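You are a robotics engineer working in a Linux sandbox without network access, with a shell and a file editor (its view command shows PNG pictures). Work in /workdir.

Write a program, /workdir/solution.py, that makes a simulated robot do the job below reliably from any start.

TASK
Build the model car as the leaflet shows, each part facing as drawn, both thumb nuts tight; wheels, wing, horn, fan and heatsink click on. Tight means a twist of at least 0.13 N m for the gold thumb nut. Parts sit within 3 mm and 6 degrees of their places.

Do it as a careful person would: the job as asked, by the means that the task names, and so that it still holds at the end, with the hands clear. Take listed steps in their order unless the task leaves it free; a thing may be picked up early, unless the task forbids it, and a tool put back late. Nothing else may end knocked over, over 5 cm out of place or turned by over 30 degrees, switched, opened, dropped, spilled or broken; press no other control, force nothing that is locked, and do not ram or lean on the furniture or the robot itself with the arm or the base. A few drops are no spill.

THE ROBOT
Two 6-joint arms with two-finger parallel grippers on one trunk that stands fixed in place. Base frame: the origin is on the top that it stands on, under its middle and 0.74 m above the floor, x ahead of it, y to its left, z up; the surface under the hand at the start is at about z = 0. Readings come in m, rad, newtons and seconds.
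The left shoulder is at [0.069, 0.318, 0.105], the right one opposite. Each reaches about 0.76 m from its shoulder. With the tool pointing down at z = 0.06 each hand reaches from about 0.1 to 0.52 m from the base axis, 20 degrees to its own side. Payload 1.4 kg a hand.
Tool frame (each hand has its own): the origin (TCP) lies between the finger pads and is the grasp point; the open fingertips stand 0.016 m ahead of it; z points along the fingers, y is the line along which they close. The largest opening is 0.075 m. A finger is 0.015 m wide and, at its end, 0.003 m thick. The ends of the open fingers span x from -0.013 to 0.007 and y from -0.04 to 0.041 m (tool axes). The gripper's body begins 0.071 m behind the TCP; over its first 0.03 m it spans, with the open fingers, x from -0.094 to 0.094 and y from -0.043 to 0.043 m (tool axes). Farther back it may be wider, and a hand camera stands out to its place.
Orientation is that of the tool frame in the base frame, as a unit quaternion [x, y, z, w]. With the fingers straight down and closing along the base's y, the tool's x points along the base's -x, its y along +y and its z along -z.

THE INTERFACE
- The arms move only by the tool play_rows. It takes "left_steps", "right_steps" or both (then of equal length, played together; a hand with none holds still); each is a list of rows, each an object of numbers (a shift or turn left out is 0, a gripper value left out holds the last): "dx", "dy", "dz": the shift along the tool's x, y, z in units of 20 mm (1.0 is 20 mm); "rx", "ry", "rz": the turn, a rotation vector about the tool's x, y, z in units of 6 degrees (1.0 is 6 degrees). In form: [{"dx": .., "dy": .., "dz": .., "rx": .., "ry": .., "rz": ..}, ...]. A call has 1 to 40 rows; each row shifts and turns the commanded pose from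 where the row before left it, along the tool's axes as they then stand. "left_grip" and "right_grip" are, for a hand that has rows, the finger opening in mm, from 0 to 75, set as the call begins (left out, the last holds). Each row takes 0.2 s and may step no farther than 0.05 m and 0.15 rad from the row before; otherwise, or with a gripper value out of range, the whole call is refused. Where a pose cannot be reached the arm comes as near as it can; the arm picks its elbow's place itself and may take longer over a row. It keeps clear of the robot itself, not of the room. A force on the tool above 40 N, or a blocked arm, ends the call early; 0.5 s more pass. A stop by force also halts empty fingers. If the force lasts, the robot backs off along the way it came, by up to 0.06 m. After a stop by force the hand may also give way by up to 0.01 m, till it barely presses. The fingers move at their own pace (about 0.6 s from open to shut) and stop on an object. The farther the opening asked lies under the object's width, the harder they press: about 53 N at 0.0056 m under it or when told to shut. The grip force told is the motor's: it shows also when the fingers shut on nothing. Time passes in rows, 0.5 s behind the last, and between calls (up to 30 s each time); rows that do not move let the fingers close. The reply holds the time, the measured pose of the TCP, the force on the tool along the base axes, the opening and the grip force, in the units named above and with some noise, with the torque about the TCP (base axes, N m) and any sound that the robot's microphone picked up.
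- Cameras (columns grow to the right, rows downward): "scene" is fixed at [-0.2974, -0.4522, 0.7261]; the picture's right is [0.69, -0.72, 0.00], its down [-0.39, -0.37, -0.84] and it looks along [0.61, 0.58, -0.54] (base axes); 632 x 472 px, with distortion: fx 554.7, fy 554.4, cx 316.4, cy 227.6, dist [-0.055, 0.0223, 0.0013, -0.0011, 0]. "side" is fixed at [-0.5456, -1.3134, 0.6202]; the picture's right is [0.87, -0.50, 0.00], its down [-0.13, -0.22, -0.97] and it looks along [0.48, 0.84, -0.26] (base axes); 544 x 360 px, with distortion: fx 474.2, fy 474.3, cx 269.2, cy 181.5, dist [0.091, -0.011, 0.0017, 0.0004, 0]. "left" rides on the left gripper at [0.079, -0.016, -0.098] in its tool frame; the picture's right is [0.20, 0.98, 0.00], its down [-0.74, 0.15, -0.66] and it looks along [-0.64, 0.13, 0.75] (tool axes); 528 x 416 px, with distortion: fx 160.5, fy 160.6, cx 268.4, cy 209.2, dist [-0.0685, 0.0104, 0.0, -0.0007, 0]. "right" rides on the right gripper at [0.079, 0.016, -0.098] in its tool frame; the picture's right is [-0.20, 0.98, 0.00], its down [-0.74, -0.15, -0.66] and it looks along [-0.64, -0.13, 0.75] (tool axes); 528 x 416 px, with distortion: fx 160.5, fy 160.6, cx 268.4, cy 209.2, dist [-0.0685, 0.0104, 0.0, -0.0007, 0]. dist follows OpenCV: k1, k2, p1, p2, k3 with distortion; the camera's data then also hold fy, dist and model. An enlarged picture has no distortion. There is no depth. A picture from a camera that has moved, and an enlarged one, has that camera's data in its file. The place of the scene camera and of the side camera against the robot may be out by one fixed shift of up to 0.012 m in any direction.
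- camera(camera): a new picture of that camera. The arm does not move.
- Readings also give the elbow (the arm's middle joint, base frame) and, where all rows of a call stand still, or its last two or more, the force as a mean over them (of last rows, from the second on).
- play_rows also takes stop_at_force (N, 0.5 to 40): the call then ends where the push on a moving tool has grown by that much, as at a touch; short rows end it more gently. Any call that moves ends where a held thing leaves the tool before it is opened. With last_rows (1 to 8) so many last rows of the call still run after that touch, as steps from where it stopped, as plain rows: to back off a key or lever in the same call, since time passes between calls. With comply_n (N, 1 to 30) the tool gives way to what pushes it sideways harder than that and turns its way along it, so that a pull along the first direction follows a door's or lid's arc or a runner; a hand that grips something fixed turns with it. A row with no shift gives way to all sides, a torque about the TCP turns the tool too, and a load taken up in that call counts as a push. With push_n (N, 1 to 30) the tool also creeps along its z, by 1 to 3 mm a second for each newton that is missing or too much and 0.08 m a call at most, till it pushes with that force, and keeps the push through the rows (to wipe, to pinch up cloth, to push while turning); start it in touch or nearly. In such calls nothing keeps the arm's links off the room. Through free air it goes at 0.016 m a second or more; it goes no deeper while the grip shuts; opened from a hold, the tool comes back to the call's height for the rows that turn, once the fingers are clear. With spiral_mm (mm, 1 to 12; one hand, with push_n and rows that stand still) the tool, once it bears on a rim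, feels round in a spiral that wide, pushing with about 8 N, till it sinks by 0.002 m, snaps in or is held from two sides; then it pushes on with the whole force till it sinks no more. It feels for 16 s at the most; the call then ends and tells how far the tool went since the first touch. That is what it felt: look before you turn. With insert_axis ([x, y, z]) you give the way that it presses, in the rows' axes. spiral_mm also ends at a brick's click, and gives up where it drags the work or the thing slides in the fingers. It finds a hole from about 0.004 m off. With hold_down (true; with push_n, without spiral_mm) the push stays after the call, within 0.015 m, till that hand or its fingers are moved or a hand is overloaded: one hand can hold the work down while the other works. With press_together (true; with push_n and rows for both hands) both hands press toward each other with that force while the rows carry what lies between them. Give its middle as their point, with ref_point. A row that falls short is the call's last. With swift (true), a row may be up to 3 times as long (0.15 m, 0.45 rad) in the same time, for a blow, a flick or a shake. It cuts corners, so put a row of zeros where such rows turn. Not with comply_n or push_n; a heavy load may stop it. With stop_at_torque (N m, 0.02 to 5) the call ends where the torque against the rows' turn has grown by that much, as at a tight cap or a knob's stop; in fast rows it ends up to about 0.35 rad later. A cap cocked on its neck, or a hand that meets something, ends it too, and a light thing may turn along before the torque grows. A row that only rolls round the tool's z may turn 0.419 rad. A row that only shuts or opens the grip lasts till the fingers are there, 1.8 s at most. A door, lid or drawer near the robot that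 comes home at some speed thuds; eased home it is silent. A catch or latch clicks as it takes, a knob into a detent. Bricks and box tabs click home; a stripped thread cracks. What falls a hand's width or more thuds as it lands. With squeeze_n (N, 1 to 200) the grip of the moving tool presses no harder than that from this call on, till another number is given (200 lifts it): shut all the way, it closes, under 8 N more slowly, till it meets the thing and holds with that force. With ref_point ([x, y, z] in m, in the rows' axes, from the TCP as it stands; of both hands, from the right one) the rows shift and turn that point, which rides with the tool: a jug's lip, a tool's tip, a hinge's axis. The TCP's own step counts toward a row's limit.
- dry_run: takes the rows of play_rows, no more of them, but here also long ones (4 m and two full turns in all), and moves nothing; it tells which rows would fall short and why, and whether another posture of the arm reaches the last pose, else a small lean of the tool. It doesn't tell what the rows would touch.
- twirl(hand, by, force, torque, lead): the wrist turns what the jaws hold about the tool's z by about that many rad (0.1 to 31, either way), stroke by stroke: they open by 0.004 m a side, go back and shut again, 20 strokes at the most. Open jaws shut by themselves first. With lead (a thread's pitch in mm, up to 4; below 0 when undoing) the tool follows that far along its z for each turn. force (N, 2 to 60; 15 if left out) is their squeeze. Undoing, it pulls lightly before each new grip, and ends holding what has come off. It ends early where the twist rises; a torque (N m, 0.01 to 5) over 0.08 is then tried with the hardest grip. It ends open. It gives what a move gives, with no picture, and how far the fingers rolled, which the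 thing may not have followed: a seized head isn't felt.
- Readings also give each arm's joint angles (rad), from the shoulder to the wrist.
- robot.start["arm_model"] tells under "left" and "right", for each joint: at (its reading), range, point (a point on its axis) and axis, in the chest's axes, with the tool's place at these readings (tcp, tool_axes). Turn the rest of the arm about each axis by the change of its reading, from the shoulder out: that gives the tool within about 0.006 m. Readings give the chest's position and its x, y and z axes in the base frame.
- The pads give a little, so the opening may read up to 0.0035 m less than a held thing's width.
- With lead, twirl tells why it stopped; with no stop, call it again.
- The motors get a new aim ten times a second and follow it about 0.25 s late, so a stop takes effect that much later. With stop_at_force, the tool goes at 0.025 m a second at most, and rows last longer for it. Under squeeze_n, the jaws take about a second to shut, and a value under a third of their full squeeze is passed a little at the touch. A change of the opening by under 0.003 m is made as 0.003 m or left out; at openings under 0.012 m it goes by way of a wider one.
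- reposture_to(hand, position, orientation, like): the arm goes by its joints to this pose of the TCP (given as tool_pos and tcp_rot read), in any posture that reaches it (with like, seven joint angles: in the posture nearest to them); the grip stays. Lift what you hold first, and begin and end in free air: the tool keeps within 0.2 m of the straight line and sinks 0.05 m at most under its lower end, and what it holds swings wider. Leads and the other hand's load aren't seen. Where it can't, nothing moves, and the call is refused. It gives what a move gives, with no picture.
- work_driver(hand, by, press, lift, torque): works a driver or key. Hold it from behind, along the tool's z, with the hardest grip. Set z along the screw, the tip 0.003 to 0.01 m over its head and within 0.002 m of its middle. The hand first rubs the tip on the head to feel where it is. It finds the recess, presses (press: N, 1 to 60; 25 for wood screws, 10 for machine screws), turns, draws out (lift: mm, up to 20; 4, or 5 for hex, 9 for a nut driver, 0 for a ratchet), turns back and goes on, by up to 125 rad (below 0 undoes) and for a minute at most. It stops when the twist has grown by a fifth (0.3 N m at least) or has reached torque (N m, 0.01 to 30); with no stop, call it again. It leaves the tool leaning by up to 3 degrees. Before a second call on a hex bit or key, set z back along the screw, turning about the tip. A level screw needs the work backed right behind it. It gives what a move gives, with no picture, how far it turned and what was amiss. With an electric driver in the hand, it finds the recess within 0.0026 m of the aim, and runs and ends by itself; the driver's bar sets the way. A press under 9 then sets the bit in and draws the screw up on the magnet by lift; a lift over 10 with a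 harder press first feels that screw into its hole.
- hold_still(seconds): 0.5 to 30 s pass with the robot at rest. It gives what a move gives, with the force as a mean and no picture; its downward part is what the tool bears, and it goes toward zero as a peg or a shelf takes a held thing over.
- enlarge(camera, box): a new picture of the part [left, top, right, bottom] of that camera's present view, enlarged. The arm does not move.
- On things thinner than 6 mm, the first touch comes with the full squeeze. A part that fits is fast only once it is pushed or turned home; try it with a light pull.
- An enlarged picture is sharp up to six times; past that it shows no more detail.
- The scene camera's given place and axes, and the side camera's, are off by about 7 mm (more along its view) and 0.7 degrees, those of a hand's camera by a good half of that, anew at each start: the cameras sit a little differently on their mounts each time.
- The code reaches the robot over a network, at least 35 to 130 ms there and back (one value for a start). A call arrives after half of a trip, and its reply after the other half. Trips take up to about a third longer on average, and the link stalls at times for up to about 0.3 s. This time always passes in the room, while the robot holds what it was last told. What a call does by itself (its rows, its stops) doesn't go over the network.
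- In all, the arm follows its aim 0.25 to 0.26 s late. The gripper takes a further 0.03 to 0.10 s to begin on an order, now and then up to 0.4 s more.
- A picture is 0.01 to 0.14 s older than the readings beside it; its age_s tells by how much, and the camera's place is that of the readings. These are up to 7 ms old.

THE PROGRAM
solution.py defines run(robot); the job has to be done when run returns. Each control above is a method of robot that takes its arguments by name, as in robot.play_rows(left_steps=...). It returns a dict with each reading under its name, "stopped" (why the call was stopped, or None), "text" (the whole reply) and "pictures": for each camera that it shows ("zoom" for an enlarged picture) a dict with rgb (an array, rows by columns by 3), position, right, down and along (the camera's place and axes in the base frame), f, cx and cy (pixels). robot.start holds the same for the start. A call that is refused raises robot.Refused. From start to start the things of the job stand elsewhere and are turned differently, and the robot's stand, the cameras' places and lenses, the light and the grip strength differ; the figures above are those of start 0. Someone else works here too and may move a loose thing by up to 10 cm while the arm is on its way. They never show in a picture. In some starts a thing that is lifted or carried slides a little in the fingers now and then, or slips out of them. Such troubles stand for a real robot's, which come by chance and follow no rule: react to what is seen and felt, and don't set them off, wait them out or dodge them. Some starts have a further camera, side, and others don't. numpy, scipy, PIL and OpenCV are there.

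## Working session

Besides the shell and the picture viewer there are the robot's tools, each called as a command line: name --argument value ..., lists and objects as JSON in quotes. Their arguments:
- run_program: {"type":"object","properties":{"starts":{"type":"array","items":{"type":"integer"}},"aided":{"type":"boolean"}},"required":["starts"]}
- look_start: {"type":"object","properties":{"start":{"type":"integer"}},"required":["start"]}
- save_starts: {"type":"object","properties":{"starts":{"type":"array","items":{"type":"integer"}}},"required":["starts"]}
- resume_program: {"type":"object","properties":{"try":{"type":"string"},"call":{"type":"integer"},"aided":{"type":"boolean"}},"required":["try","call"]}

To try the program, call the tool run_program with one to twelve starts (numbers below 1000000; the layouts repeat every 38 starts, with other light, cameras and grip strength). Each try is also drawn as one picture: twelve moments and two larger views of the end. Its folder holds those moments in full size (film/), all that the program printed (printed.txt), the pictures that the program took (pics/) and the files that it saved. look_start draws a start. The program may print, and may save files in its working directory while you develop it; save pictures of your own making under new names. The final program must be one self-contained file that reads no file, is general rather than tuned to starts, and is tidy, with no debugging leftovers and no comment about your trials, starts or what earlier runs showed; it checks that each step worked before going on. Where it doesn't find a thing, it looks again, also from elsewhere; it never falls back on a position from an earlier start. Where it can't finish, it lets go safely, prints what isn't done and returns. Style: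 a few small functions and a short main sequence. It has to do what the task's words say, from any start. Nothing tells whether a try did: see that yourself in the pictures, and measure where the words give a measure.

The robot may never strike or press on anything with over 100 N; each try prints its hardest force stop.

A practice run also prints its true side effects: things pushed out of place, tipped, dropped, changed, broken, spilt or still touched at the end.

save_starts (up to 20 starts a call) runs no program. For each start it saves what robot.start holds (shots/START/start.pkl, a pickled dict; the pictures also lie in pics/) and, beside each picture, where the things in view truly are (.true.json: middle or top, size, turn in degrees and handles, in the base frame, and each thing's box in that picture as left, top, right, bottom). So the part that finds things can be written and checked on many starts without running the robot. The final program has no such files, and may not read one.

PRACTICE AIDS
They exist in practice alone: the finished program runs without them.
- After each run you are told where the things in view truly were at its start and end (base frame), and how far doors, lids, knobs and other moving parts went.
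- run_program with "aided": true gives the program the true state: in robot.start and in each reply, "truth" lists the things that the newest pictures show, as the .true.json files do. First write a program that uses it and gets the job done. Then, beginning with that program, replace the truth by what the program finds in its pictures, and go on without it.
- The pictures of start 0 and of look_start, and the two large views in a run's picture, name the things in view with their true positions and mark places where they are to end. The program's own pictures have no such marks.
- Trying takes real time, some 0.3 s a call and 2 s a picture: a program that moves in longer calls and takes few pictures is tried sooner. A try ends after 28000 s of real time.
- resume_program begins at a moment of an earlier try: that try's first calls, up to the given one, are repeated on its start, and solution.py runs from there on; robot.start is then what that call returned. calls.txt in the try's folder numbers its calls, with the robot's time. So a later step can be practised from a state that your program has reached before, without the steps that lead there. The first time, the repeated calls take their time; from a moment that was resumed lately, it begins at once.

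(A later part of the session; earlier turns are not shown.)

```bash
cd /workdir && cat dev/src/90*
```

```text
# ---------------------------------------------------------------- taking and placing

TIGHT = 0.22  # N m at the wrist: the 0.13 asked for, and the joint's own friction


def look_in_rack(cell, arm, part):
    """A thin rod shows too little of its distance, so its rack is found first."""
    picture = arm.picture(part.slot[:3, 3] + 0.6 * part.body.middle, 80)
    others = [entry for entry in cell.view(arm) if entry[0] is not ROD_RACK]
    cell.rod_rack, _, share = fit(picture, ROD_RACK, cell.rod_rack, spread(3, 3, 1, 0.3, 0.3, 0.6), others, (4, 2, 1))
    log("  rack", share, carry(cell.rod_rack, [part.slot[:3, 3]])[0] - part.slot[:3, 3])  #DEV
    return picture, [cell.rod_rack @ part.slot @ turn("x", lean) for lean in rad([0, 3])], spread(0.4, 0.4, 0.2, 2, 2, 0.1)


def look_at(cell, arm, part):
    """Finds a part anew in a close picture."""
    racked = part.slot is not None and gap(part.pose, part.slot)[0] < 10
    if racked and part.thin:
        picture, guesses, doubt = look_in_rack(cell, arm, part)
    else:
        picture, doubt = arm.picture(part.middle, 12 + 1.1 * min(part.body.radius, 55)), spread(3, 3, 2, 0.4, 0.4, 3)
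        guesses = [part.pose] + [pose for _, pose in search(picture, part.body, [part.pose], 10, cell.view(arm, part))]
    others = cell.view(arm, part)
    bare_bench(picture, others)
    fits = [fit(picture, part.body, guess, doubt, others, (3, 2, 1)) for guess in guesses]
    found = [(share * likeness(picture, part, pose, others), pose) for pose, _, share in fits]
    if part.slot is None:
        found.append(recognise(picture, part, part.middle, 10, others, -0.03))
    match, pose = max(found, key=lambda entry: entry[0])
    log("  look", part.name, np.array([f[0] for f in found]), step_of(inv(part.pose) @ pose) * DEG, "at", step_of(pose) * DEG); show("look " + part.name, picture, part.body, pose, others)  #DEV
    if match < 0.3:
        part.lose(part.middle)
        raise Trouble(f"the {part.name} is not where it was")
    part.pose = min(pose @ part.folds, key=lambda folded: gap(folded, part.pose)[1])


def look_in_hand(cell, arm, picture, doubt):
    """Finds how the hand holds its load; if that isn't as it was, the load may have slid between the fingers."""
    part, tool, into_part = arm.load, picture.pose @ inv(arm.mount), adjoint(arm.grasp)
    others = cell.view(arm, part)

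    def trial(slip, doubt):
        return fit(picture, part.body, tool @ slip @ inv(arm.grasp), into_part @ doubt @ into_part.T, others, (4, 2, 1))[::2]

    pose, share = trial(HERE, doubt)
    if share < 0.6:
        slips = [shift(x, 0, z) @ turn("y", rad(angle)) for x in (-4, 0, 4) for z in (-4, 0, 4, 8) for angle in (-10, 0, 10)]
        slid = max((trial(slip, spread(3, 0.3, 3, 0.5, 6, 0.5)) for slip in slips), key=lambda result: result[1])
        log("  slid?", share, slid[1], step_of(inv(tool) @ slid[0] @ arm.grasp) * DEG)  #DEV
        pose, share = slid if slid[1] > max(0.45, share + 0.15) else (pose, share)
    log("  in hand", share, step_of(inv(tool) @ pose @ arm.grasp) * DEG); show("hand " + part.name, picture, part.body, pose, others)  #DEV
    if share > 0.3:
        arm.grasp = inv(pose) @ tool


def centred(grasp, planned):
    """A grasp as the closing fingers leave it: they square the part up and bring it to their middle."""
    return planned @ motion(step_of(inv(planned) @ grasp) * (1, 0, 1, 0, 1, 0))


def pick(cell, part, stop, number):
    """Takes a part off the bench by one of its grasps."""
    arm, grasp, width = stop.arm, stop.folds[number] @ part.grasps[number], part.widths[number]
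    offsets = along(stop.way, 3)
    postures, scene = arm.joints(shift(*offsets.T) @ part.pose @ grasp), cell.scene(arm, part)
    opening = max(np.minimum(width + np.array([24, 18, 13, 8]), 75), key=lambda wide: min(4, arm.room(postures, scene[1:], wide).min()))
    clear = np.min([arm.room(postures, [(part.body, part.pose)], max(0, width + more)).min(1) for more in (-12, -4, 4)], 0) > 4
    near = offsets[np.argmax(clear) if clear.any() else -1]
    cell.approach(arm, shift(*offsets[-1]) @ part.pose @ grasp, (0, 0, 1), opening)
    look_at(cell, arm, part)
    if max(gap(part.pose, stop.pose)) > 12:
        raise Trouble(f"the {part.name} has been moved")
    for offset in [*stop.way[-2:0:-1], near]:
        arm.slide(shift(*offset) @ part.pose @ grasp)
    look_at(cell, arm, part)
    arm.settle(shift(*near) @ part.pose @ grasp, 1.2, 4, unit(near))
    arm.slide(part.pose @ grasp, 5)
    arm.settle(part.pose @ grasp, 1, 2, (0, 0, 0))
    arm.grip(0)
    log("  gripped", arm.width, "of", width, "opening", opening, "near", near, (arm.tool - part.pose @ grasp)[:3, 3])  #DEV
    if not width - 4 < arm.width < width + 2:
        arm.grip(opening)
        arm.slide(shift(*stop.way[1]) @ arm.tool)
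        arm.shunned.append(stop.tools[number])
        raise Trouble(f"the fingers missed the {part.name}")
    arm.load, arm.grasp = part, inv(stop.folds[number]) @ centred(inv(part.pose) @ arm.tool, grasp)
    start, arm.held, part.placed = arm.tool, arm.width, False
    for offset in stop.way[1:]:
        arm.slide(shift(*offset) @ start)
    look_in_hand(cell, arm, arm.picture(carry(arm.tool @ inv(arm.grasp), [part.body.middle])[0], 12 + 1.1 * min(part.body.radius, 55)),
                 spread(1.5, 0.5, 1.5, 0.7, 2, 0.7))


def press(arm, direction, force, **options):
    """Creeps along a direction of the world till the tool pushes with that force. Tells whether something clicked."""
    ahead = links(arm.line(shift(*direction) @ arm.tool, 10)[-1])[3]
    axis = unit((inv(arm.command) @ (ahead - links(arm.posture)[3]))[:3, 3])
    before = arm.tool  #DEV
    arm.play([solve(arm.command)] * 3, push_n=force, insert_axis=list(axis), **options)
    log("  pressed", force, options, "moved", (arm.tool - before)[:3, 3], "F", arm.reply[arm.name + "_contact_force"])  #DEV
    return bool(arm.reply.get("heard"))


def click(arm, direction):
    """Pushes harder and harder till something clicks, or the hand slips away."""
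    start = arm.tool
    for force in 12, 17, 22, 26, 30, 30:
        if press(arm, direction, force):
            return True
        if (arm.tool - start)[:3, 3] @ direction > 9:
            break
    return False


def measure(cell, arm, target):
    """Looks at the load and the car in one picture; tells how the load lies off a pose."""
    if gap(arm.command, arm.reading)[0] > 3 or norm(arm.reply[arm.name + "_contact_force"]) > 7:
        arm.restate(arm.reading)
    picture = arm.picture(target[:3, 3] + target[:3, 2] * arm.load.entry, 70)
    cell.sight(arm, picture)
    look_in_hand(cell, arm, picture, spread(0.7, 0.3, 0.7, 0.5, 1, 0.5))
    return step_of(inv(target) @ arm.tool @ inv(arm.grasp))


def inspect(cell, arm, part):
    """Finds how a part that has been let go lies off its seat."""
    picture = arm.picture(part.middle, 70)
    cell.sight(arm, picture)
    others, seat = cell.view(arm, part), min(part.seat @ part.folds, key=lambda folded: gap(folded, part.pose)[1])
    guesses = [part.pose, seat, seat @ shift(z=part.entry / 2)]
    pose, _, share = max((fit(picture, part.body, guess, spread(0.7, 0.7, 3, 2, 2, 2), others, (3, 2, 1)) for guess in guesses),
                         key=lambda result: result[2])
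    log("  INSPECT", part.name, share, step_of(inv(seat) @ pose) * DEG); show("seated " + part.name, picture, part.body, pose, others)  #DEV
    if share < 0.25:
        part.lose(part.middle)
        raise Trouble(f"the {part.name} is not on its seat")
    part.pose = pose
    return step_of(inv(seat) @ pose)


def bring(cell, arm, target, rise):
    cell.withdraw(arm, (0, 0, 1))
    cell.approach(arm, shift(*rise) @ target @ arm.grasp, unit(rise))


def let_go(arm, opening):
    part, arm.load = arm.load, None
    arm.restate(arm.reading)
    part.pose = arm.tool @ inv(arm.grasp)
    arm.grip(opening)


def set_down(cell, arm, target, rise):
    """Puts the load on the bench."""
    part = arm.load
    bring(cell, arm, target, rise)
    arm.slide(shift(z=4) @ target @ arm.grasp)
    press(arm, -UP, 3)
    let_go(arm, arm.width + 12)
    arm.slide(shift(*rise) @ arm.tool)


def engage(cell, arm, target):
    """Lines the load up over its seat by sight and lowers it till it has entered."""
    part, up = arm.load, target[:3, 2]
    for _ in range(3):
        for height, within in (part.entry + 6, 1.5), (part.entry + 2, 0.5):
            measure(cell, arm, target)
            arm.slide(shift(*up * height) @ target @ arm.grasp, 5)
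            arm.settle(shift(*up * height) @ target @ arm.grasp, within, free=up)
        log("  aligned", step_of(inv(target) @ arm.tool @ inv(arm.grasp)) * DEG)  #DEV
        arm.slide(shift(*up * (part.entry - 1.5)) @ target @ arm.grasp, 2)
        arm.settle(shift(*up * (part.entry - 1.5)) @ target @ arm.grasp, 0.7, 3, up)
        log("  entering", step_of(inv(target) @ arm.tool @ inv(arm.grasp)) * DEG)  #DEV
        arm.slide(shift(*up * max(part.entry - 7, part.drop - 1)) @ target @ arm.grasp, 2)
        for options in {}, dict(spiral_mm=3):
            clicked = press(arm, -up, 5, **options)
            off = measure(cell, arm, target)
            log("  pushed", off * DEG)  #DEV
            if clicked or (off[2] < part.caught and norm(off[:2]) < 4):
                return clicked
        arm.restate(arm.reading)
        arm.slide(shift(*up * (part.entry + 8 - off[2])) @ arm.tool)
    raise Trouble(f"the {part.name} doesn't enter its seat")


def touch(cell, arms, spots):
    """Brings shut fingertips over the best of these spots, each a pose with z pointing out of a surface."""
    rolls, tilts = (np.ravel(grid) for grid in np.meshgrid(rad(np.arange(0, 360, 15)), rad(np.arange(0, 80, 15))))
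    tips, choices = turn("z", rolls) @ turn("y", np.pi + tilts) @ shift(np.where(tilts, -7, -3.5), 0, -16), []
    for arm, spot in itertools.product(arms, spots):
        postures = arm.joints(spot @ shift(z=[[4], [10], [20]]) @ tips)
        fine = ~np.isnan(postures).any((0, 2))
        rooms = arm.room(postures[:, fine], cell.scene(arm), 0)
        rooms[..., HAND_BALLS[:, 2].clip(0).nonzero()[0]] += 6
        for room, q, tilt, tip in zip(rooms.min((0, 2)), postures[0, fine], tilts[fine], tips[fine]):
            choices += [(2 * tilt + 15 / room + strain(q) + (arm is not cell.busy), arm, spot, tip)] if room > 1.5 else []
    if not choices:
        raise Trouble("the hands can't get at a place to press")
    _, arm, spot, tip = min(choices, key=lambda choice: choice[0])
    log("  touch", arm.name, spot[:3, 3], np.degrees(np.arccos(-tip[2, 2])))  #DEV
    cell.approach(arm, spot @ shift(z=12) @ tip, spot[:3, 2], 0)
    cell.sight(arm, arm.picture(spot[:3, 3], 90))
    arm.slide(spot @ shift(z=6) @ tip, 4)
    arm.settle(spot @ shift(z=6) @ tip, 1, 4, spot[:3, 2])
    return arm


def lift_off(cell, arm, up):
    arm.restate(arm.reading)
    arm.slide(shift(*15 * up) @ arm.tool)
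    cell.withdraw(arm, up)


def poke(cell, part):
    """Presses a part home with a fingertip; behind the stand, the left hand keeps the car from tipping. Tells whether it clicked."""
    (left, right), up = cell.arms, part.seat[:3, 2]
    cell.withdraw(cell.busy, up)
    if part.seat[1, 3] < -100 and up[2] > 0.5:
        touch(cell, [left], [shift(-25, 80, DECK), shift(-28, 25, DECK + 28), shift(31, 14, DECK + 17)])
        left.holding = True
        press(left, -UP, 18, hold_down=True)
    try:
        arm = touch(cell, [right] if left.holding else cell.arms, [part.seat @ shift(z=2.5 if part.name == "wing" else part.body.high[2])])
        clicked = press(arm, -up, 5) or (click(arm, -up) if part.fastening else press(arm, -up, 10))
        lift_off(cell, arm, up)
    finally:
        if left.holding:
            lift_off(cell, left, UP)
            cell.travel(right, HOME)
            left.holding, cell.busy = False, left
    return clicked


def pinch_pose(cell, part):
    """The arm and the pose for a pinch: the outer finger slants so that its tip, not its blade, meets the wheel."""
    out, choices = part.seat[0, 2], []
    grids = np.meshgrid(rad(np.arange(-90, 91, 3)), rad([90, -90]), rad([13, 10, 7, 4, 1]), [-2.5, 0, 2.5])
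    leans, flips, slants, asides = (np.ravel(grid) for grid in grids)
    tools = (shift(out * 47, part.seat[1, 3], AXLE) @ turn("x", leans) @ shift(z=3.8) @ turn("y", np.pi + out * slants)
             @ shift(-24.5 * out) @ turn("z", flips) @ shift(asides - 3, 0, -16))
    for arm in cell.arms:
        postures = arm.joints(tools @ shift(z=[[-2], [-12], [-24]]))
        fine = ~np.isnan(postures).any((0, 2))
        rooms = arm.room(postures[:, fine], cell.scene(arm), 56).min((0, 2))
        costs = tools[fine, 2, 2] + 4 / np.maximum(rooms, 0.01) + strain(postures[0, fine]) + np.abs(asides[fine]) / 4 + 60 * (slants[fine] - rad(10)) ** 2
        choices += [(cost + (arm is not cell.busy), arm, tool) for cost, tool in zip(costs, tools[fine]) if cost < 20]
    if not choices:
        raise Trouble("the hands can't get round the wheel")
    _, arm, tool = min(choices, key=lambda choice: choice[0])
    log("  pinch", arm.name, len(choices), _, tool[:3, 2], np.degrees(arm.joints(tool)))  #DEV
    return arm, tool


def pinch(cell, part):
    """Squeezes a wheel home between one finger on its hub and the other behind the axle's mount. Tells whether it clicked."""
    cell.withdraw(cell.busy, part.seat[:3, 2])
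    arm, tool = pinch_pose(cell, part)
    cell.approach(arm, tool @ shift(z=-24), -tool[:3, 2], 56)
    for height in 24, 10:
        cell.sight(arm, arm.picture(part.seat[:3, 3], 120))
        arm.slide(tool @ shift(z=-height), 6)
        arm.settle(tool @ shift(z=-height), 0.8, 4, tool[:3, 2])
    arm.slide(tool @ shift(z=1.5), 3)
    arm.settle(tool, 0.8, 2, (0, 0, 0))
    log("  at", (arm.tool - tool)[:3, 3]); show("pinch", arm.picture(part.seat[:3, 3], 70))  #DEV
    arm.grip(0)
    log("  pinched", arm.width, (arm.tool - tool)[:3, 3], arm.reply[arm.name + "_grasp_force"]); show("pinch", arm.picture(part.seat[:3, 3], 70))  #DEV
    clicked = bool(arm.reply.get("heard"))
    arm.grip(56)
    arm.slide(tool @ shift(z=-24))
    cell.withdraw(arm, -tool[:3, 2])
    return clicked


def ring(cell, arm, part, grasp):
    """Postures that turn the hand clockwise round a nut's stud, as far as the wrist goes."""
    postures = arm.joints(part.seat @ turn("z", -rad(np.arange(0, 720, 6))) @ grasp)
    fine = np.abs(postures[:, 5]) < rad(108)
    fine[fine] = arm.room(postures[fine], cell.scene(arm, part)[2:], 30).min(1) > 0
    runs = np.split(np.arange(len(fine)), np.flatnonzero(np.diff(fine)) + 1)
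    run = max(runs, key=lambda run: fine[run].sum())
    if fine[run].sum() < 8:
        raise Trouble("there is no room to turn the thumb nut")
    return postures[run]


def wind_back(arm, postures):
    nearest = np.abs(postures[:, 5] - arm.q[5]).argmin()
    arm.slide(arm.frames(postures[nearest])[3])
    arm.play(postures[nearest::-1])


def screw(cell, part):
    """Runs a nut down with light strokes, then turns it with a firm grip till the wrist bears well over the twist asked for."""
    arm, height = cell.busy, (inv(part.seat) @ part.pose)[2, 3]
    start = ring(cell, arm, part, shift(z=height + 19) @ turn("y", np.pi) @ shift(-1))[0]
    cell.approach(arm, arm.frames(start)[3], UP, 31)
    for stroke in range(22):
        postures = ring(cell, arm, part, shift(z=height + 19) @ turn("y", np.pi) @ shift(-1))
        wind_back(arm, postures)
        arm.settle(arm.frames(postures[0])[3], 0.7, 3)
        height, twists = inspect(cell, arm, part)[2], []
        firm, lower = height < 0.2 or stroke > 12, 0.3 if height < 5 else 3
        postures = ring(cell, arm, part, shift(z=height + 19 - lower) @ turn("y", np.pi) @ shift(-1))
        arm.grip(0, squeeze_n=50 if firm else 20)
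        for chunk in postures[1:, None] if firm else [postures[1:]]:
            ran = arm.play(chunk)
            twists.append(-np.dot(arm.reply[arm.name + "_ft_torque"], arm.reading[:3, 2]))
            if not ran or sum(twists[-4:]) / 4 > TIGHT or norm((arm.tool - part.seat)[:2, 3]) > 5:
                break
        log("  stroke", stroke, firm, np.array(twists), arm.width)  #DEV
        arm.restate(arm.reading)
        arm.grip(31, squeeze_n=200)
        tight = firm and sum(twists[-4:]) / 4 > TIGHT
        if tight:
            break
    lift_off(cell, arm, UP)
    return tight


def mount(cell, arm, target, rise):
    """Puts the load on its seat, and clicks it in if that can be done without letting go."""
    part, up = arm.load, target[:3, 2]
    bring(cell, arm, target, rise)
    checkpoint(cell, "over " + part.name)  #DEV
    part.fast = engage(cell, arm, target)
    if part.fastening == "click" and not part.fast:
        part.fast = click(arm, -up)
    let_go(arm, arm.width + 7)
    part.placed = True
    arm.slide(shift(*rise) @ arm.tool)
    checkpoint(cell, "placed " + part.name)  #DEV


def secure(cell, part):
    """Checks a part that has been put on its seat; presses, pinches or screws it home if it isn't yet."""
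    off = np.zeros(6) if part.fast else inspect(cell, cell.busy, part)
    astray, tilt = norm(off[:2]), np.degrees(norm(off[3:5]))
    if astray > 3.5 or off[2] > part.entry + 1.5 or tilt > 14:
        part.placed = False
        raise Trouble(f"the {part.name} has missed its seat")
    if part.fast or (not part.fastening and off[2] < (6 if part.thin else 2) and tilt < 4):
        part.fitted, part.pose = True, min(part.seat @ part.folds, key=lambda folded: gap(folded, part.pose)[1])
        cell.withdraw(cell.busy, part.seat[:3, 2])
        log("FITTED", part.name)  #DEV
    else:
        part.fast = dict(thread=screw, pinch=pinch).get(part.fastening, poke)(cell, part)


def move(cell, part):
    """Carries a part to its seat or to a better place; if that fails twice, back to where it lay."""
    start, end, number = sound_plan(cell, part)
    arm = start.arm
    pick(cell, part, start, number)
    for stop in end, end, start:
        target = stop.pose @ stop.folds[number]
        try:
            if stop.pose is part.seat:
                return mount(cell, arm, target, stop.way[-1])
            return set_down(cell, arm, shift(*stop.way[-2]) @ target, stop.way[-1] - stop.way[-2])
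        except Trouble as trouble:
            if not arm.load or stop is start:
                raise
            log("TROUBLE", trouble); checkpoint(cell, "trouble")  #DEV
            print(trouble)
            arm.shunned.append(stop.tools[number])


def unload(cell):
    """Lowers what a hand still holds till it rests on something, and lets go."""
    for arm in cell.arms:
        for _ in range(20):
            if arm.load and np.isnan(arm.joints(shift(z=-12) @ arm.tool)).any() or arm.load and not arm.slide(shift(z=-12) @ arm.tool, stop_at_force=6):
                break
        if arm.load:
            part = arm.load
            let_go(arm, arm.width + 12)
            part.lose(part.middle)


def install(cell, part):
    """Takes the steps that a part needs, one after the other, till it is seen or heard to be fitted."""
    for arm in cell.arms:
        arm.allow_for_play()
    for _ in range(12):
        try:
            if part.pose is None:
                survey(cell, [part], part.lost_at)
            (secure if part.placed else move)(cell, part)
        except Trouble as trouble:
            log("TROUBLE", trouble); checkpoint(cell, "trouble")  #DEV
            print(trouble)
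            unload(cell)
        if part.fitted:
            checkpoint(cell, "done " + part.name)  #DEV
            return True
    return False


def run(robot):
    cell = Cell(robot)
    try:
        get_bearings(cell)
        survey(cell, cell.parts)
        checkpoint(cell, "survey")  #DEV
        for part in cell.parts:
            if not install(cell, part):
                break
    except Trouble as trouble:
        print(trouble)
    for arm in cell.arms:
        cell.make_way(arm)
    missing = [part.name for part in cell.parts if not part.fitted]
    print("Not fitted: " + ", ".join(missing) if missing else "The car is built.")
```

```bash
cd /workdir && cat dev/src/10* dev/src/20* dev/src/30*
```

```text
import itertools

import cv2
import numpy as np
from scipy.spatial.transform import Rotation

cv2.setNumThreads(1)
inv, norm, rad = np.linalg.inv, np.linalg.norm, np.radians


class Trouble(Exception):
    """A step did not work out."""


# ---------------------------------------------------------------- geometry

def shift(x=0.0, y=0.0, z=0.0):
    pose = np.tile(np.eye(4), np.broadcast(x, y, z).shape + (1, 1))
    pose[..., 0, 3], pose[..., 1, 3], pose[..., 2, 3] = x, y, z
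    return pose


def turn(axis, angle):
    i, j = (("xyz".index(axis) + k) % 3 for k in (1, 2))
    pose = np.tile(np.eye(4), np.shape(angle) + (1, 1))
    pose[..., i, i] = pose[..., j, j] = np.cos(angle)
    pose[..., j, i], pose[..., i, j] = np.sin(angle), -np.sin(angle)
    return pose


def motion(step):
    """The pose of a shift and a rotation vector."""
    step = np.asarray(step, float)
    pose = shift(step[..., 0], step[..., 1], step[..., 2])
    pose[..., :3, :3] = Rotation.from_rotvec(step[..., 3:]).as_matrix()
    return pose


def step_of(pose):
    turns = Rotation.from_matrix(pose[..., :3, :3].reshape(-1, 3, 3)).as_rotvec()
    return np.concatenate([pose[..., :3, 3], turns.reshape(pose.shape[:-2] + (3,))], -1)


def gap(a, b):
    """Distance (mm) and angle (degrees) between two poses."""
    cosine = ((a[..., :3, :3] * b[..., :3, :3]).sum((-1, -2)) - 1) / 2
    return norm(a[..., :3, 3] - b[..., :3, 3], axis=-1), np.degrees(np.arccos(np.clip(cosine, -1, 1)))


def carry(pose, points):
    return np.asarray(points) @ pose[..., :3, :3].swapaxes(-1, -2) + pose[..., None, :3, 3]


def unit(v):
    return v / (norm(v, axis=-1, keepdims=True) + 1e-9)


def spread(*sigmas):
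    """Covariance of a pose from three shifts (mm) and three turns (degrees)."""
    return np.diag(np.r_[sigmas[:3], rad(sigmas[3:])] ** 2)


def adjoint(pose):
    """Takes a small motion from a frame's own axes to those in which its pose is given."""
    rot, out = pose[:3, :3], np.zeros((6, 6))
    out[:3, :3] = out[3:, 3:] = rot
    out[:3, 3:] = np.cross(pose[:3, 3], rot.T).T
    return out


# ---------------------------------------------------------------- shapes

class Solid:
    """A convex body between two polygons; a round one shows no edges along its side."""

    def __init__(self, foot, top, paint, round_=False, fillet=0.0):
        self.corners, self.paint, self.round, self.fillet = np.r_[foot, top], paint, round_, fillet
        n, i = len(foot), np.arange(len(foot))
        j, middle = (i + 1) % n, self.corners.mean(0)
        caps = [np.cross(ring[1] - ring[0], ring[2] - ring[1]) for ring in (foot, top)]
        normals = unit(np.r_[np.cross(foot[j] - foot, top - foot), caps])
        anchors = np.r_[foot, foot[:1], top[:1]]
        self.normals = normals * np.sign(((anchors - middle) * normals).sum(1))[:, None]
        self.levels = (self.normals * anchors).sum(1)
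        self.ends = self.corners[np.c_[np.r_[i, i + n, i], np.r_[j, j + n, i + n]]]
        self.sides = np.c_[np.r_[i, i, i], np.r_[0 * i + n, 0 * i + n + 1, (i - 1) % n]]
        self.smooth = np.repeat([False, False, round_], n)

    def at(self, pose):
        return Solid(*np.split(carry(pose, self.corners), 2), self.paint, self.round, self.fillet)


def prism(outline, z0, z1, paint, top=None, round_=False):
    rings = [np.c_[ring, np.full(len(ring), z)] for ring, z in ((outline, z0), (outline if top is None else top, z1))]
    return [Solid(*rings, paint, round_)]


def along_x(outline, x0, x1, paint):
    return [Solid(*(np.c_[np.full(len(outline), x), outline] for x in (x0, x1)), paint)]


def oblong(x, y, length, width):
    return np.array([(-1, -1), (1, -1), (1, 1), (-1, 1)]) * (length / 2, width / 2) + (x, y)


def box(x, y, length, width, z0, z1, paint):
    return prism(oblong(x, y, length, width), z0, z1, paint)


def rod(x, y, radius, z0, z1, paint, top_radius=None):
    angles = np.linspace(0, 2 * np.pi, 32 if radius > 9.5 else 16, endpoint=False)
    ring = np.c_[np.cos(angles), np.sin(angles)] * 2 / (1 + np.cos(angles[1] / 2))
    return prism(ring * radius + (x, y), z0, z1, paint, ring * (top_radius or radius) + (x, y), True)


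def hole(x, y, radius, z, paint="any"):
    return rod(x, y, radius, z - 0.1, z + 0.1, paint)


def rim(x, y, length, width, profile, paint):
    """Four walls round a seat of that size; the profile gives (distance from the seat, height)."""
    rings = np.array([np.c_[oblong(x, y, length + 2 * out, width + 2 * out), np.full(4, z)] for out, z in profile])
    return [Solid(rings[:, k - 1], rings[:, k], paint) for k in range(4)]


def filleted(radius, solids):
    return [Solid(*np.split(solid.corners, 2), solid.paint, solid.round, radius) for solid in solids]


def moved(pose, solids):
    return [solid.at(pose) for solid in solids]


def across(y, z, solids):
    """Lays upright solids along x."""
    return moved(shift(0, y, z) @ turn("y", np.pi / 2), solids)


def mirrored(solids):
    return solids + moved(np.diag([-1, 1, 1, 1]), solids)


class Body:
    """Solids that move as one."""

    def __init__(self, solids):
        self.solids, self.corners = solids, np.concatenate([solid.corners for solid in solids])
        self.lows, self.highs = (np.array([end(solid.corners, 0) for solid in solids]) for end in (np.min, np.max))
        self.low, self.high = self.lows.min(0), self.highs.max(0)
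        self.middle, self.radius = (self.low + self.high) / 2, norm(self.high - self.low) / 2

    def skin(self, spacing):
        """Points along all edges, about that far apart."""
        ends = np.concatenate([solid.ends for solid in self.solids])
        points = np.concatenate([np.linspace(a, b, 2 + int(norm(b - a) / spacing)) for a, b in ends])
        points = points[np.argsort(-norm(points - self.middle, axis=1), kind="stable")]
        return points[np.unique(np.round(points / spacing), axis=0, return_index=True)[1]]


def cast(scene, eye, rays):
    """First hit of each ray in a scene of (body, pose): how far along it, the paint and the normal."""
    reach, paints = np.full(len(rays), np.inf), np.full(len(rays), "any", "U8")
    normals, lengths = np.zeros((len(rays), 3)), norm(rays, axis=1)
    for body, pose in scene:
        start, ways = (eye - pose[:3, 3]) @ pose[:3, :3], rays @ pose[:3, :3]
        middles, sizes = (body.lows + body.highs) / 2 - start, ((body.highs - body.lows) ** 2).sum(1) / 4
        passing = np.maximum(middles @ ways.T / lengths, 0) ** 2 >= ((middles ** 2).sum(1) - sizes)[:, None]
        for k in np.flatnonzero(passing.any(1)):
            solid, near = body.solids[k], np.flatnonzero(passing[k])
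            slope = ways[near] @ solid.normals.T
            cuts = (solid.levels - solid.normals @ start) / np.where(slope == 0, 1e-12, slope)
            entries = np.where(slope < 0, cuts, -np.inf)
            entry = entries.max(1)
            hit = (entry > 0) & (entry < np.minimum(np.where(slope < 0, np.inf, cuts).min(1), reach[near]))
            reach[near[hit]], paints[near[hit]] = entry[hit], solid.paint
            normals[near[hit]] = solid.normals[entries[hit].argmax(1)] @ pose[:3, :3].T
    return reach, paints, normals


def clearance(scene, centres, radii, enough=20.0):
    """How far each ball stays from everything in a scene, up to what is enough."""
    points, radii = centres.reshape(-1, 3), np.broadcast_to(radii, centres.shape[:-1]).ravel()
    room = np.full(len(points), enough)
    for body, pose in scene:
        local = (points - pose[:3, 3]) @ pose[:3, :3]
        near = np.flatnonzero(outside(local, body.low, body.high) < room + radii)
        local = local[near]
        for solid, low, high in zip(body.solids, body.lows, body.highs) if len(near) else ():
            bound = outside(local, low, high) - radii[near]
            close = np.flatnonzero(bound < room[near])
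            if len(close):
                beyond = (local[close] @ solid.normals.T - solid.levels).max(1) - radii[near[close]]
                room[near[close]] = np.minimum(room[near[close]], np.where(beyond < -radii[near[close]], beyond, np.maximum(beyond, bound[close])))
    return room.reshape(centres.shape[:-1])


def outside(points, low, high):
    excess = points - np.clip(points, low, high)
    return np.sqrt(np.einsum("ij,ij->i", excess, excess))


# ---------------------------------------------------------------- the arm's links

SHOULDER, UPPER, FORE, CRANK, WRIST = 20.0, 264.0, 252.24, 0.2402, 74.0
TOOL = shift(44.0, 0, 166.3)
LOWEST = np.array([-2.0, -1.536, 0.4, -1.536, -1.536, -2.059])
HIGHEST = np.array([2.0, 2.059, 3.054, 1.536, 1.536, 2.059])


def links(q):
    """Frames of the upper arm, the forearm, the wrist and the tool, from the arm's foot."""
    q = np.moveaxis(np.asarray(q), -1, 0)
    upper = turn("z", q[0]) @ shift(SHOULDER) @ turn("y", q[1])
    fore = upper @ shift(z=UPPER) @ turn("y", q[2] - CRANK)
    wrist = fore @ shift(z=FORE) @ turn("y", q[3] + CRANK) @ shift(z=WRIST)
    return upper, fore, wrist, wrist @ turn("x", q[4]) @ turn("z", q[5]) @ TOOL


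def solve(tool):
    """Joint angles for tool poses given from the arm's foot; NaN where they are too far away."""
    centre = (tool @ inv(TOOL))[..., :3, 3]
    swing = np.arctan2(centre[..., 1], centre[..., 0])
    rot = turn("z", -swing) @ tool
    pitch = np.arctan2(rot[..., 0, 2], rot[..., 2, 2]) % (2 * np.pi)
    out = norm(centre[..., :2], axis=-1) - SHOULDER - WRIST * np.sin(pitch)
    up = centre[..., 2] - WRIST * np.cos(pitch)
    cosine = (out ** 2 + up ** 2 - UPPER ** 2 - FORE ** 2) / (2 * UPPER * FORE)
    bend = np.arccos(np.where(np.abs(cosine) < 1, cosine, np.nan))
    lean = np.arctan2(out, up) - np.arctan2(FORE * np.sin(bend), UPPER + FORE * np.cos(bend))
    return np.stack([swing, lean, bend + CRANK, pitch - lean - bend - CRANK, -np.arcsin(np.clip(rot[..., 1, 2], -1, 1)),
                     np.arctan2(rot[..., 1, 0], rot[..., 1, 1])], -1)


# ---------------------------------------------------------------- the kit and the bench
# The world frame lies on the bench under the middle of the chassis: x away from the robot, y to the car's front.

PAINTS = dict(any=(np.nan,) * 3, skip=(np.nan,) * 3, table=(170, 170, 170), deck=(62, 62, 66), black=(45, 45, 48),
              rim=(135, 137, 145), blue=(25, 90, 165), steel=(np.nan,) * 3, wood=(160, 120, 70), white=(185, 182, 172),
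              red=(165, 35, 42), yellow=(205, 165, 40), green=(50, 130, 70), orange=(205, 100, 48), gold=(165, 125, 45),
              purple=(110, 45, 150), lime=(160, 185, 45), foam=(70, 70, 76))
DECK, FRONT, REAR, AXLE = 33.0, 112.0, -155.0, 54.0
HERE, UP = np.eye(4), np.array([0, 0, 1.0])


def chassis():
    half = [(40, -198), (57.5, -92), (57.5, 91.5), (42, 182)]
    solids = prism(np.r_[half, np.array(half[::-1]) * (-1, 1)], DECK - 2.5, DECK, "deck")
    for bay in (-28, -7, 48, 96), (31, -42, 36, 42), (31, 14, 28, 38), (31, 68, 22, 42), (2, -126, 42, 32):
        solids += rim(*bay, np.add([(0, 0), (0, 5.6), (2.3, 8), (2.3, 0)], (0, DECK)), "rim")
    for y in 52, -66:
        solids += rod(-28, y, 4.8, DECK, DECK + 23.8, "blue") + rod(-28, y, 2.5, DECK + 23.8, DECK + 38.6, "steel")
    solids += rod(46, -82, 5.7, DECK, DECK + 16.1, "black") + hole(46, -82, 2.75, DECK + 16.1)
    solids += mirrored(rod(30, 160, 6.9, DECK, DECK + 14, "black") + hole(30, 160, 3.75, DECK + 14))
    solids += mirrored(rod(25, -188, 5.3, DECK, DECK + 62, "black") + rod(25, -188, 2.9, DECK + 62, DECK + 70.2, "black"))
    for y in FRONT, REAR:
        solids += mirrored(box(50, y, 6, 15, DECK, DECK + 28, "blue") + across(
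            y, AXLE, rod(0, 0, 5.85, 53, 64, "blue") + rod(0, 0, 7.25, 64, 69.7, "steel") + rod(0, 0, 3, 69.7, 85, "steel")))
    solids += across(REAR, AXLE, rod(0, 0, 21.5, -39, -33, "white") + rod(0, 0, 3.4, -47, 47, "steel"))
    solids += mirrored(prism(np.array([(9, 95.9), (47, 99.9), (47, 102.1), (9, 98.1)]), DECK + 8.4, DECK + 10.6, "skip"))
    solids += box(0, FRONT, 94, 11.5, DECK + 10, DECK + 13.4, "black") + box(0, -0.5, 131.3, 174.5, 0, DECK - 3.5, "wood")
    return solids + mirrored(box(62, 70, 8, 30, DECK - 3.5, DECK + 3, "skip") + box(62, -70, 8, 30, DECK - 3.5, DECK + 3, "skip"))


def racks():
    solids = box(90, -326, 150, 135, 0, 4, "wood") + box(-145, 0, 28, 120, 0, 2, "wood")
    solids += [solid for x in (50, 130) for y in (-271, -311, -340, -380) for solid in box(x, y, 28, 5, 4, 12, "white")]
    return solids + box(-145, 35, 27, 8, 2, 10, "white") + box(-145, -35, 27, 8, 2, 10, "white")


def surroundings():
    """Room that the hands keep out of: the leaflet, the walls, the corner with the mug, and the neighbouring job."""
    leaflet = along_x([(-210, 0), (205, 0), (205, 1), (-210, 1)], 156, 353, "any")[0].corners
    ridge = leaflet + (0, 0, 267) + np.where(leaflet[:, :1] < 200, (131, 0, 0), 0)
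    return ([Solid(leaflet[[0, 1, 5, 4]], ridge[[0, 1, 5, 4]], "any")] + box(403, 0, 100, 2400, 0, 900, "any")
            + box(0, 560, 1400, 100, 0, 900, "any") + rod(265, 420, 42, 0, 102, "any") + box(265, 365, 40, 45, 10, 92, "any")
            + rod(292, -422, 36, 0, 205, "any") + box(-20, -600, 200, 160, 0, 12, "any")
            + box(-10, -850, 230, 380, 0, 90, "any") + box(240, -850, 240, 440, 0, 330, "any"))


TABLE, CHASSIS = Body(box(-50, -300, 820, 1640, -30, -0.01, "table")), Body(chassis())
RACKS, ROOM = Body(racks()), Body(surroundings())
ROD_RACK = Body(box(85, 310, 60, 150, 0, 5, "wood") + [solid for y in (260, 310, 360) for solid in rod(85, y, 8, 5, 22, "wood")])


class Part:
    """A part of the kit. Its own frame lies in its underside; it goes home along that frame's -z.

    seat: its pose on the car. folds: in how many turns about z it looks the same. grips: (point, closing axis, width).
    entry: how far from its seat it first meets the car. fastening: "click", "thread" or none.
    tints: the colours that give it away. slot: its pose in a rack, if it has one."""

    def __init__(self, name, solids, seat, folds, grips, entry, fastening, tints, slot=None, drop=0, lean=180, caught=None):
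        self.name, self.body, self.seat, self.entry, self.fastening = name, Body(solids), seat, entry, fastening
        self.caught, self.thin = caught or entry - min(4, entry / 3), self.body.high[0] < 7
        self.tints, self.slot, self.drop, self.folds = tints.split(), slot, drop, turn("z", np.arange(folds) * 2 * np.pi / folds)
        self.pose, self.lost_at, self.skin = slot, None, self.body.skin(9)
        self.placed = self.fast = self.fitted = False
        self.body.name = name  #DEV
        grasps = []
        for (point, axis, width), flip, pitch, depth in itertools.product(grips, (0, np.pi), rad(np.arange(0, 360, 12)), (6, 10, 13)):
            frame = turn("z", np.pi / 2) if axis == "x" else HERE if axis == "y" else turn("x", np.arctan2(axis[2], axis[1]))
            frame = frame @ turn("y", pitch) @ turn("z", flip)
            if flip == 0 or folds % 2 or any(point[:2]):
                awkward = (np.arccos(-frame[2, 2]) / 0.8) ** 2 + (depth - 6) ** 2 / 30 + norm(point[:2]) / 15
                grasps.append((shift(*point) @ frame @ shift(3 - 0.4 * depth, 0, -depth), width, awkward))
        grasps, widths, awkward = (np.array(column) for column in zip(*grasps))
        fits = clearance([(self.body, HERE)], carry(grasps, hand_at(widths + 3)), HAND_BALLS[:, 3]).min(1) > 0
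        self.grasps, self.widths, self.awkward = grasps[fits], widths[fits], awkward[fits]
        self.final = -self.grasps[:, 2, 2] > np.cos(rad(lean + 1))

    @property
    def middle(self):
        return carry(self.pose, [self.body.middle])[0]

    def lose(self, place):
        self.pose, self.lost_at, self.placed = None, place, False


def heatsink():
    def arch(y):
        return np.sqrt(19.6 ** 2 - y ** 2) - 11.4

    fins = [solid for y in np.arange(-3.5, 4) * 3.98 for solid in box(0, y, 30, 1.4, arch(y) - 1, 17, "blue")]
    ys = np.linspace(-14.6, 14.6, 5)
    return fins + [solid for a, b in zip(ys, ys[1:]) for solid in along_x(
        [(a, arch(a) - 1.5), (b, arch(b) - 1.5), (b, arch(b)), (a, arch(a))], -15, 15, "blue")]


def kit():
    """The parts in the leaflet's order."""
    servo = filleted(1, box(0, 0, 20, 40, 0, 28, "black")) + box(0, 0, 20.3, 40.3, 8.5, 20, "red") + rod(0, 10, 3, 28, 34, "gold")
    controller = filleted(1.2, box(0, 0, 34, 40, 0, 20, "green")) + rim(0, 0, 29, 29, [(0, 20), (0, 22), (2.4, 24), (2.4, 20)], "green")
    motor = box(0, 0, 40, 30, 0, 14, "black") + across(0, 26, rod(0, 0, 18, -25, 25, "steel") + rod(0, 0, 16, 25, 27.5, "black")
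                                                       + rod(0, 0, 1.5, -34, -25, "steel") + rod(0, 0, 8, -41, -34, "gold"))
    battery = filleted(2, box(0, 0, 46, 94, 0, 24, "orange")) + box(0, 0, 37, 86.5, 24, 24.1, "black")
    corner = np.array([(14, 12), (12, 14), (-12, 14), (-14, 12)])
    fan = prism(np.r_[corner, -corner], 0, 12, "black") + hole(0, 0, 12.35, 12)
    horn = rod(0, 0, 8, 0, 11, "purple") + hole(0, 0, 3.4, 11)
    horn += prism(np.array([(-24, -2.4), (-6, -4.4), (-6, 4.4), (-24, 2.4)]), 7.8, 11, "purple")
    side = np.array([(62, -18.5), (62, 6), (41, 17.3), (21, 23.3)])
    bumper = prism(np.r_[side, [(0, 25.2)], side[::-1] * (-1, 1)], 0, 15, "foam") + mirrored(hole(30, 0, 7.5, 15))
    end = 8.5 * np.c_[np.cos(np.linspace(0, np.pi, 7)), np.sin(np.linspace(0, np.pi, 7))] + (0, 60.5)
    strap = prism(np.r_[end, -end], 0, 4, "red") + hole(0, 59, 2.9, 4) + hole(0, -59, 2.9, 4)
    nut = rod(0, 0, 6.5, 0, 4.7, "gold") + rod(0, 0, 11, 4.7, 14, "gold") + hole(0, 0, 3, 14)
    wing = box(0, 1.7, 140.6, 37.6, 0, 2.5, "lime") + along_x([(-17, 0), (-18.2, 2.8), (-26.2, 14.4), (-27.8, 13.2)], -70.3, 70.3, "lime")
    wing += mirrored(along_x([(-26.8, 0), (20.4, 0), (20.4, 8), (-1.3, 21.5), (-28.5, 21.5)], 70.3, 72.5, "lime") + hole(25, 0, 3.25, 2.5))
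    aerial = rod(0, 0, 2.2, 0, 105.5, "orange") + rod(0, 0, 3, 105.5, 112, "black")
    post = rod(0, 0, 3.42, 0, 70, "blue") + rod(0, 0, 6.45, 47.4, 50.2, "blue")
    wheel = rod(0, 0, 28.6, 0, 2, "black", 29) + rod(0, 0, 29, 2, 23, "black") + rod(0, 0, 29, 23, 25, "black", 28.6)
    wheel += hole(0, 0, 22.15, 0, "white") + hole(0, 0, 22.15, 25, "white")
    parts = [
        Part("servo", servo, shift(31, 68, DECK), 1, [((0, 0, 19), "x", 20), ((0, 0, 19), "y", 40)], 8, "", "dark red"),
        Part("receiver", filleted(1.5, box(0, 0, 26, 36, 0, 17, "yellow")), shift(31, 14, DECK), 2,
             [((0, 0, 12.5), "x", 26), ((0, 0, 12.5), "y", 36)], 8, "", "yellow", drop=2),
        Part("speed controller", controller, shift(31, -42, DECK), 2, [((0, 0, 15), "x", 34), ((0, 0, 15), "y", 40)], 8, "", "green"),
        Part("motor", motor, shift(2, -126, DECK), 1, [((0, 0, 26), "y", 36), ((0, 0, 32), "x", 52.5)], 8, "", "yellow dark"),
        Part("battery", battery, shift(-28, -7, DECK), 2, [((0, y, 15), "x", 46) for y in (0, 14, 30)], 8, "", "orange"),
        Part("fan", fan, shift(31, -42, DECK + 20), 4, [((0, 0, 10), "x", 28)], 4, "click", "dark orange"),
        Part("horn", horn, shift(31, 78, DECK + 28), 1, [((0, 0, 6), "y", 16)], 6, "click", "purple"),
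        Part("heatsink", heatsink(), shift(2, -126, DECK + 37.3), 2, [((0, 0, 11), "x", 30), ((0, 0, 10), "y", 29.2)], 7, "click", "blue"),
        Part("bumper", bumper, shift(0, 160, DECK), 1, [((0, 3.3, 8), "y", 43.7)], 14, "", "dark"),
        Part("strap", strap, shift(-28, -7, DECK + 24), 2, [((0, 0, 2), "x", 17)], 15, "", "red", shift(-145, 0, 10), 4)]
    parts += [Part("thumb nut", nut, shift(-28, y, DECK + 27.4), 24, [((0, 0, 9.5), "y", 22)], 11, "thread", "yellow", lean=0) for y in (52, -66)]
    parts += [Part("wing", wing, shift(0, -188, DECK + 62), 1, [((0, -22.8, 9), (0, 4, 3), 2.2), ((71.4, -10, 13), "x", 2.2), ((-71.4, -10, 13), "x", 2.2)],
                   8, "poke", "lime"),
              Part("aerial", aerial, shift(46, -82, DECK), 24, [((0, 0, z), "y", 4.4) for z in (50, 70, 90)], 16, "", "orange",
                   shift(85, 260, 5))]
    parts += [Part("body post", post, shift(x, 160, DECK), 24, [((0, 0, z), "y", 6.9) for z in (35, 62)], 14, "", "blue",
                   shift(85, y, 5)) for x, y in ((30, 310), (-30, 360))]
    for out, x in (-1, 50), (1, 130):
        facing = turn("y", out * np.pi / 2)
        parts += [Part("wheel", wheel, shift(out * 65.3, y, AXLE) @ facing, 24, [((24, 0, 12.5), (0, 0, 1), 25)], 15, "pinch", "dark",
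                       shift(x - out * 12.5, slot, 34) @ facing, 5, caught=7.5) for y, slot in ((FRONT, -291), (REAR, -360))]
    return parts
```

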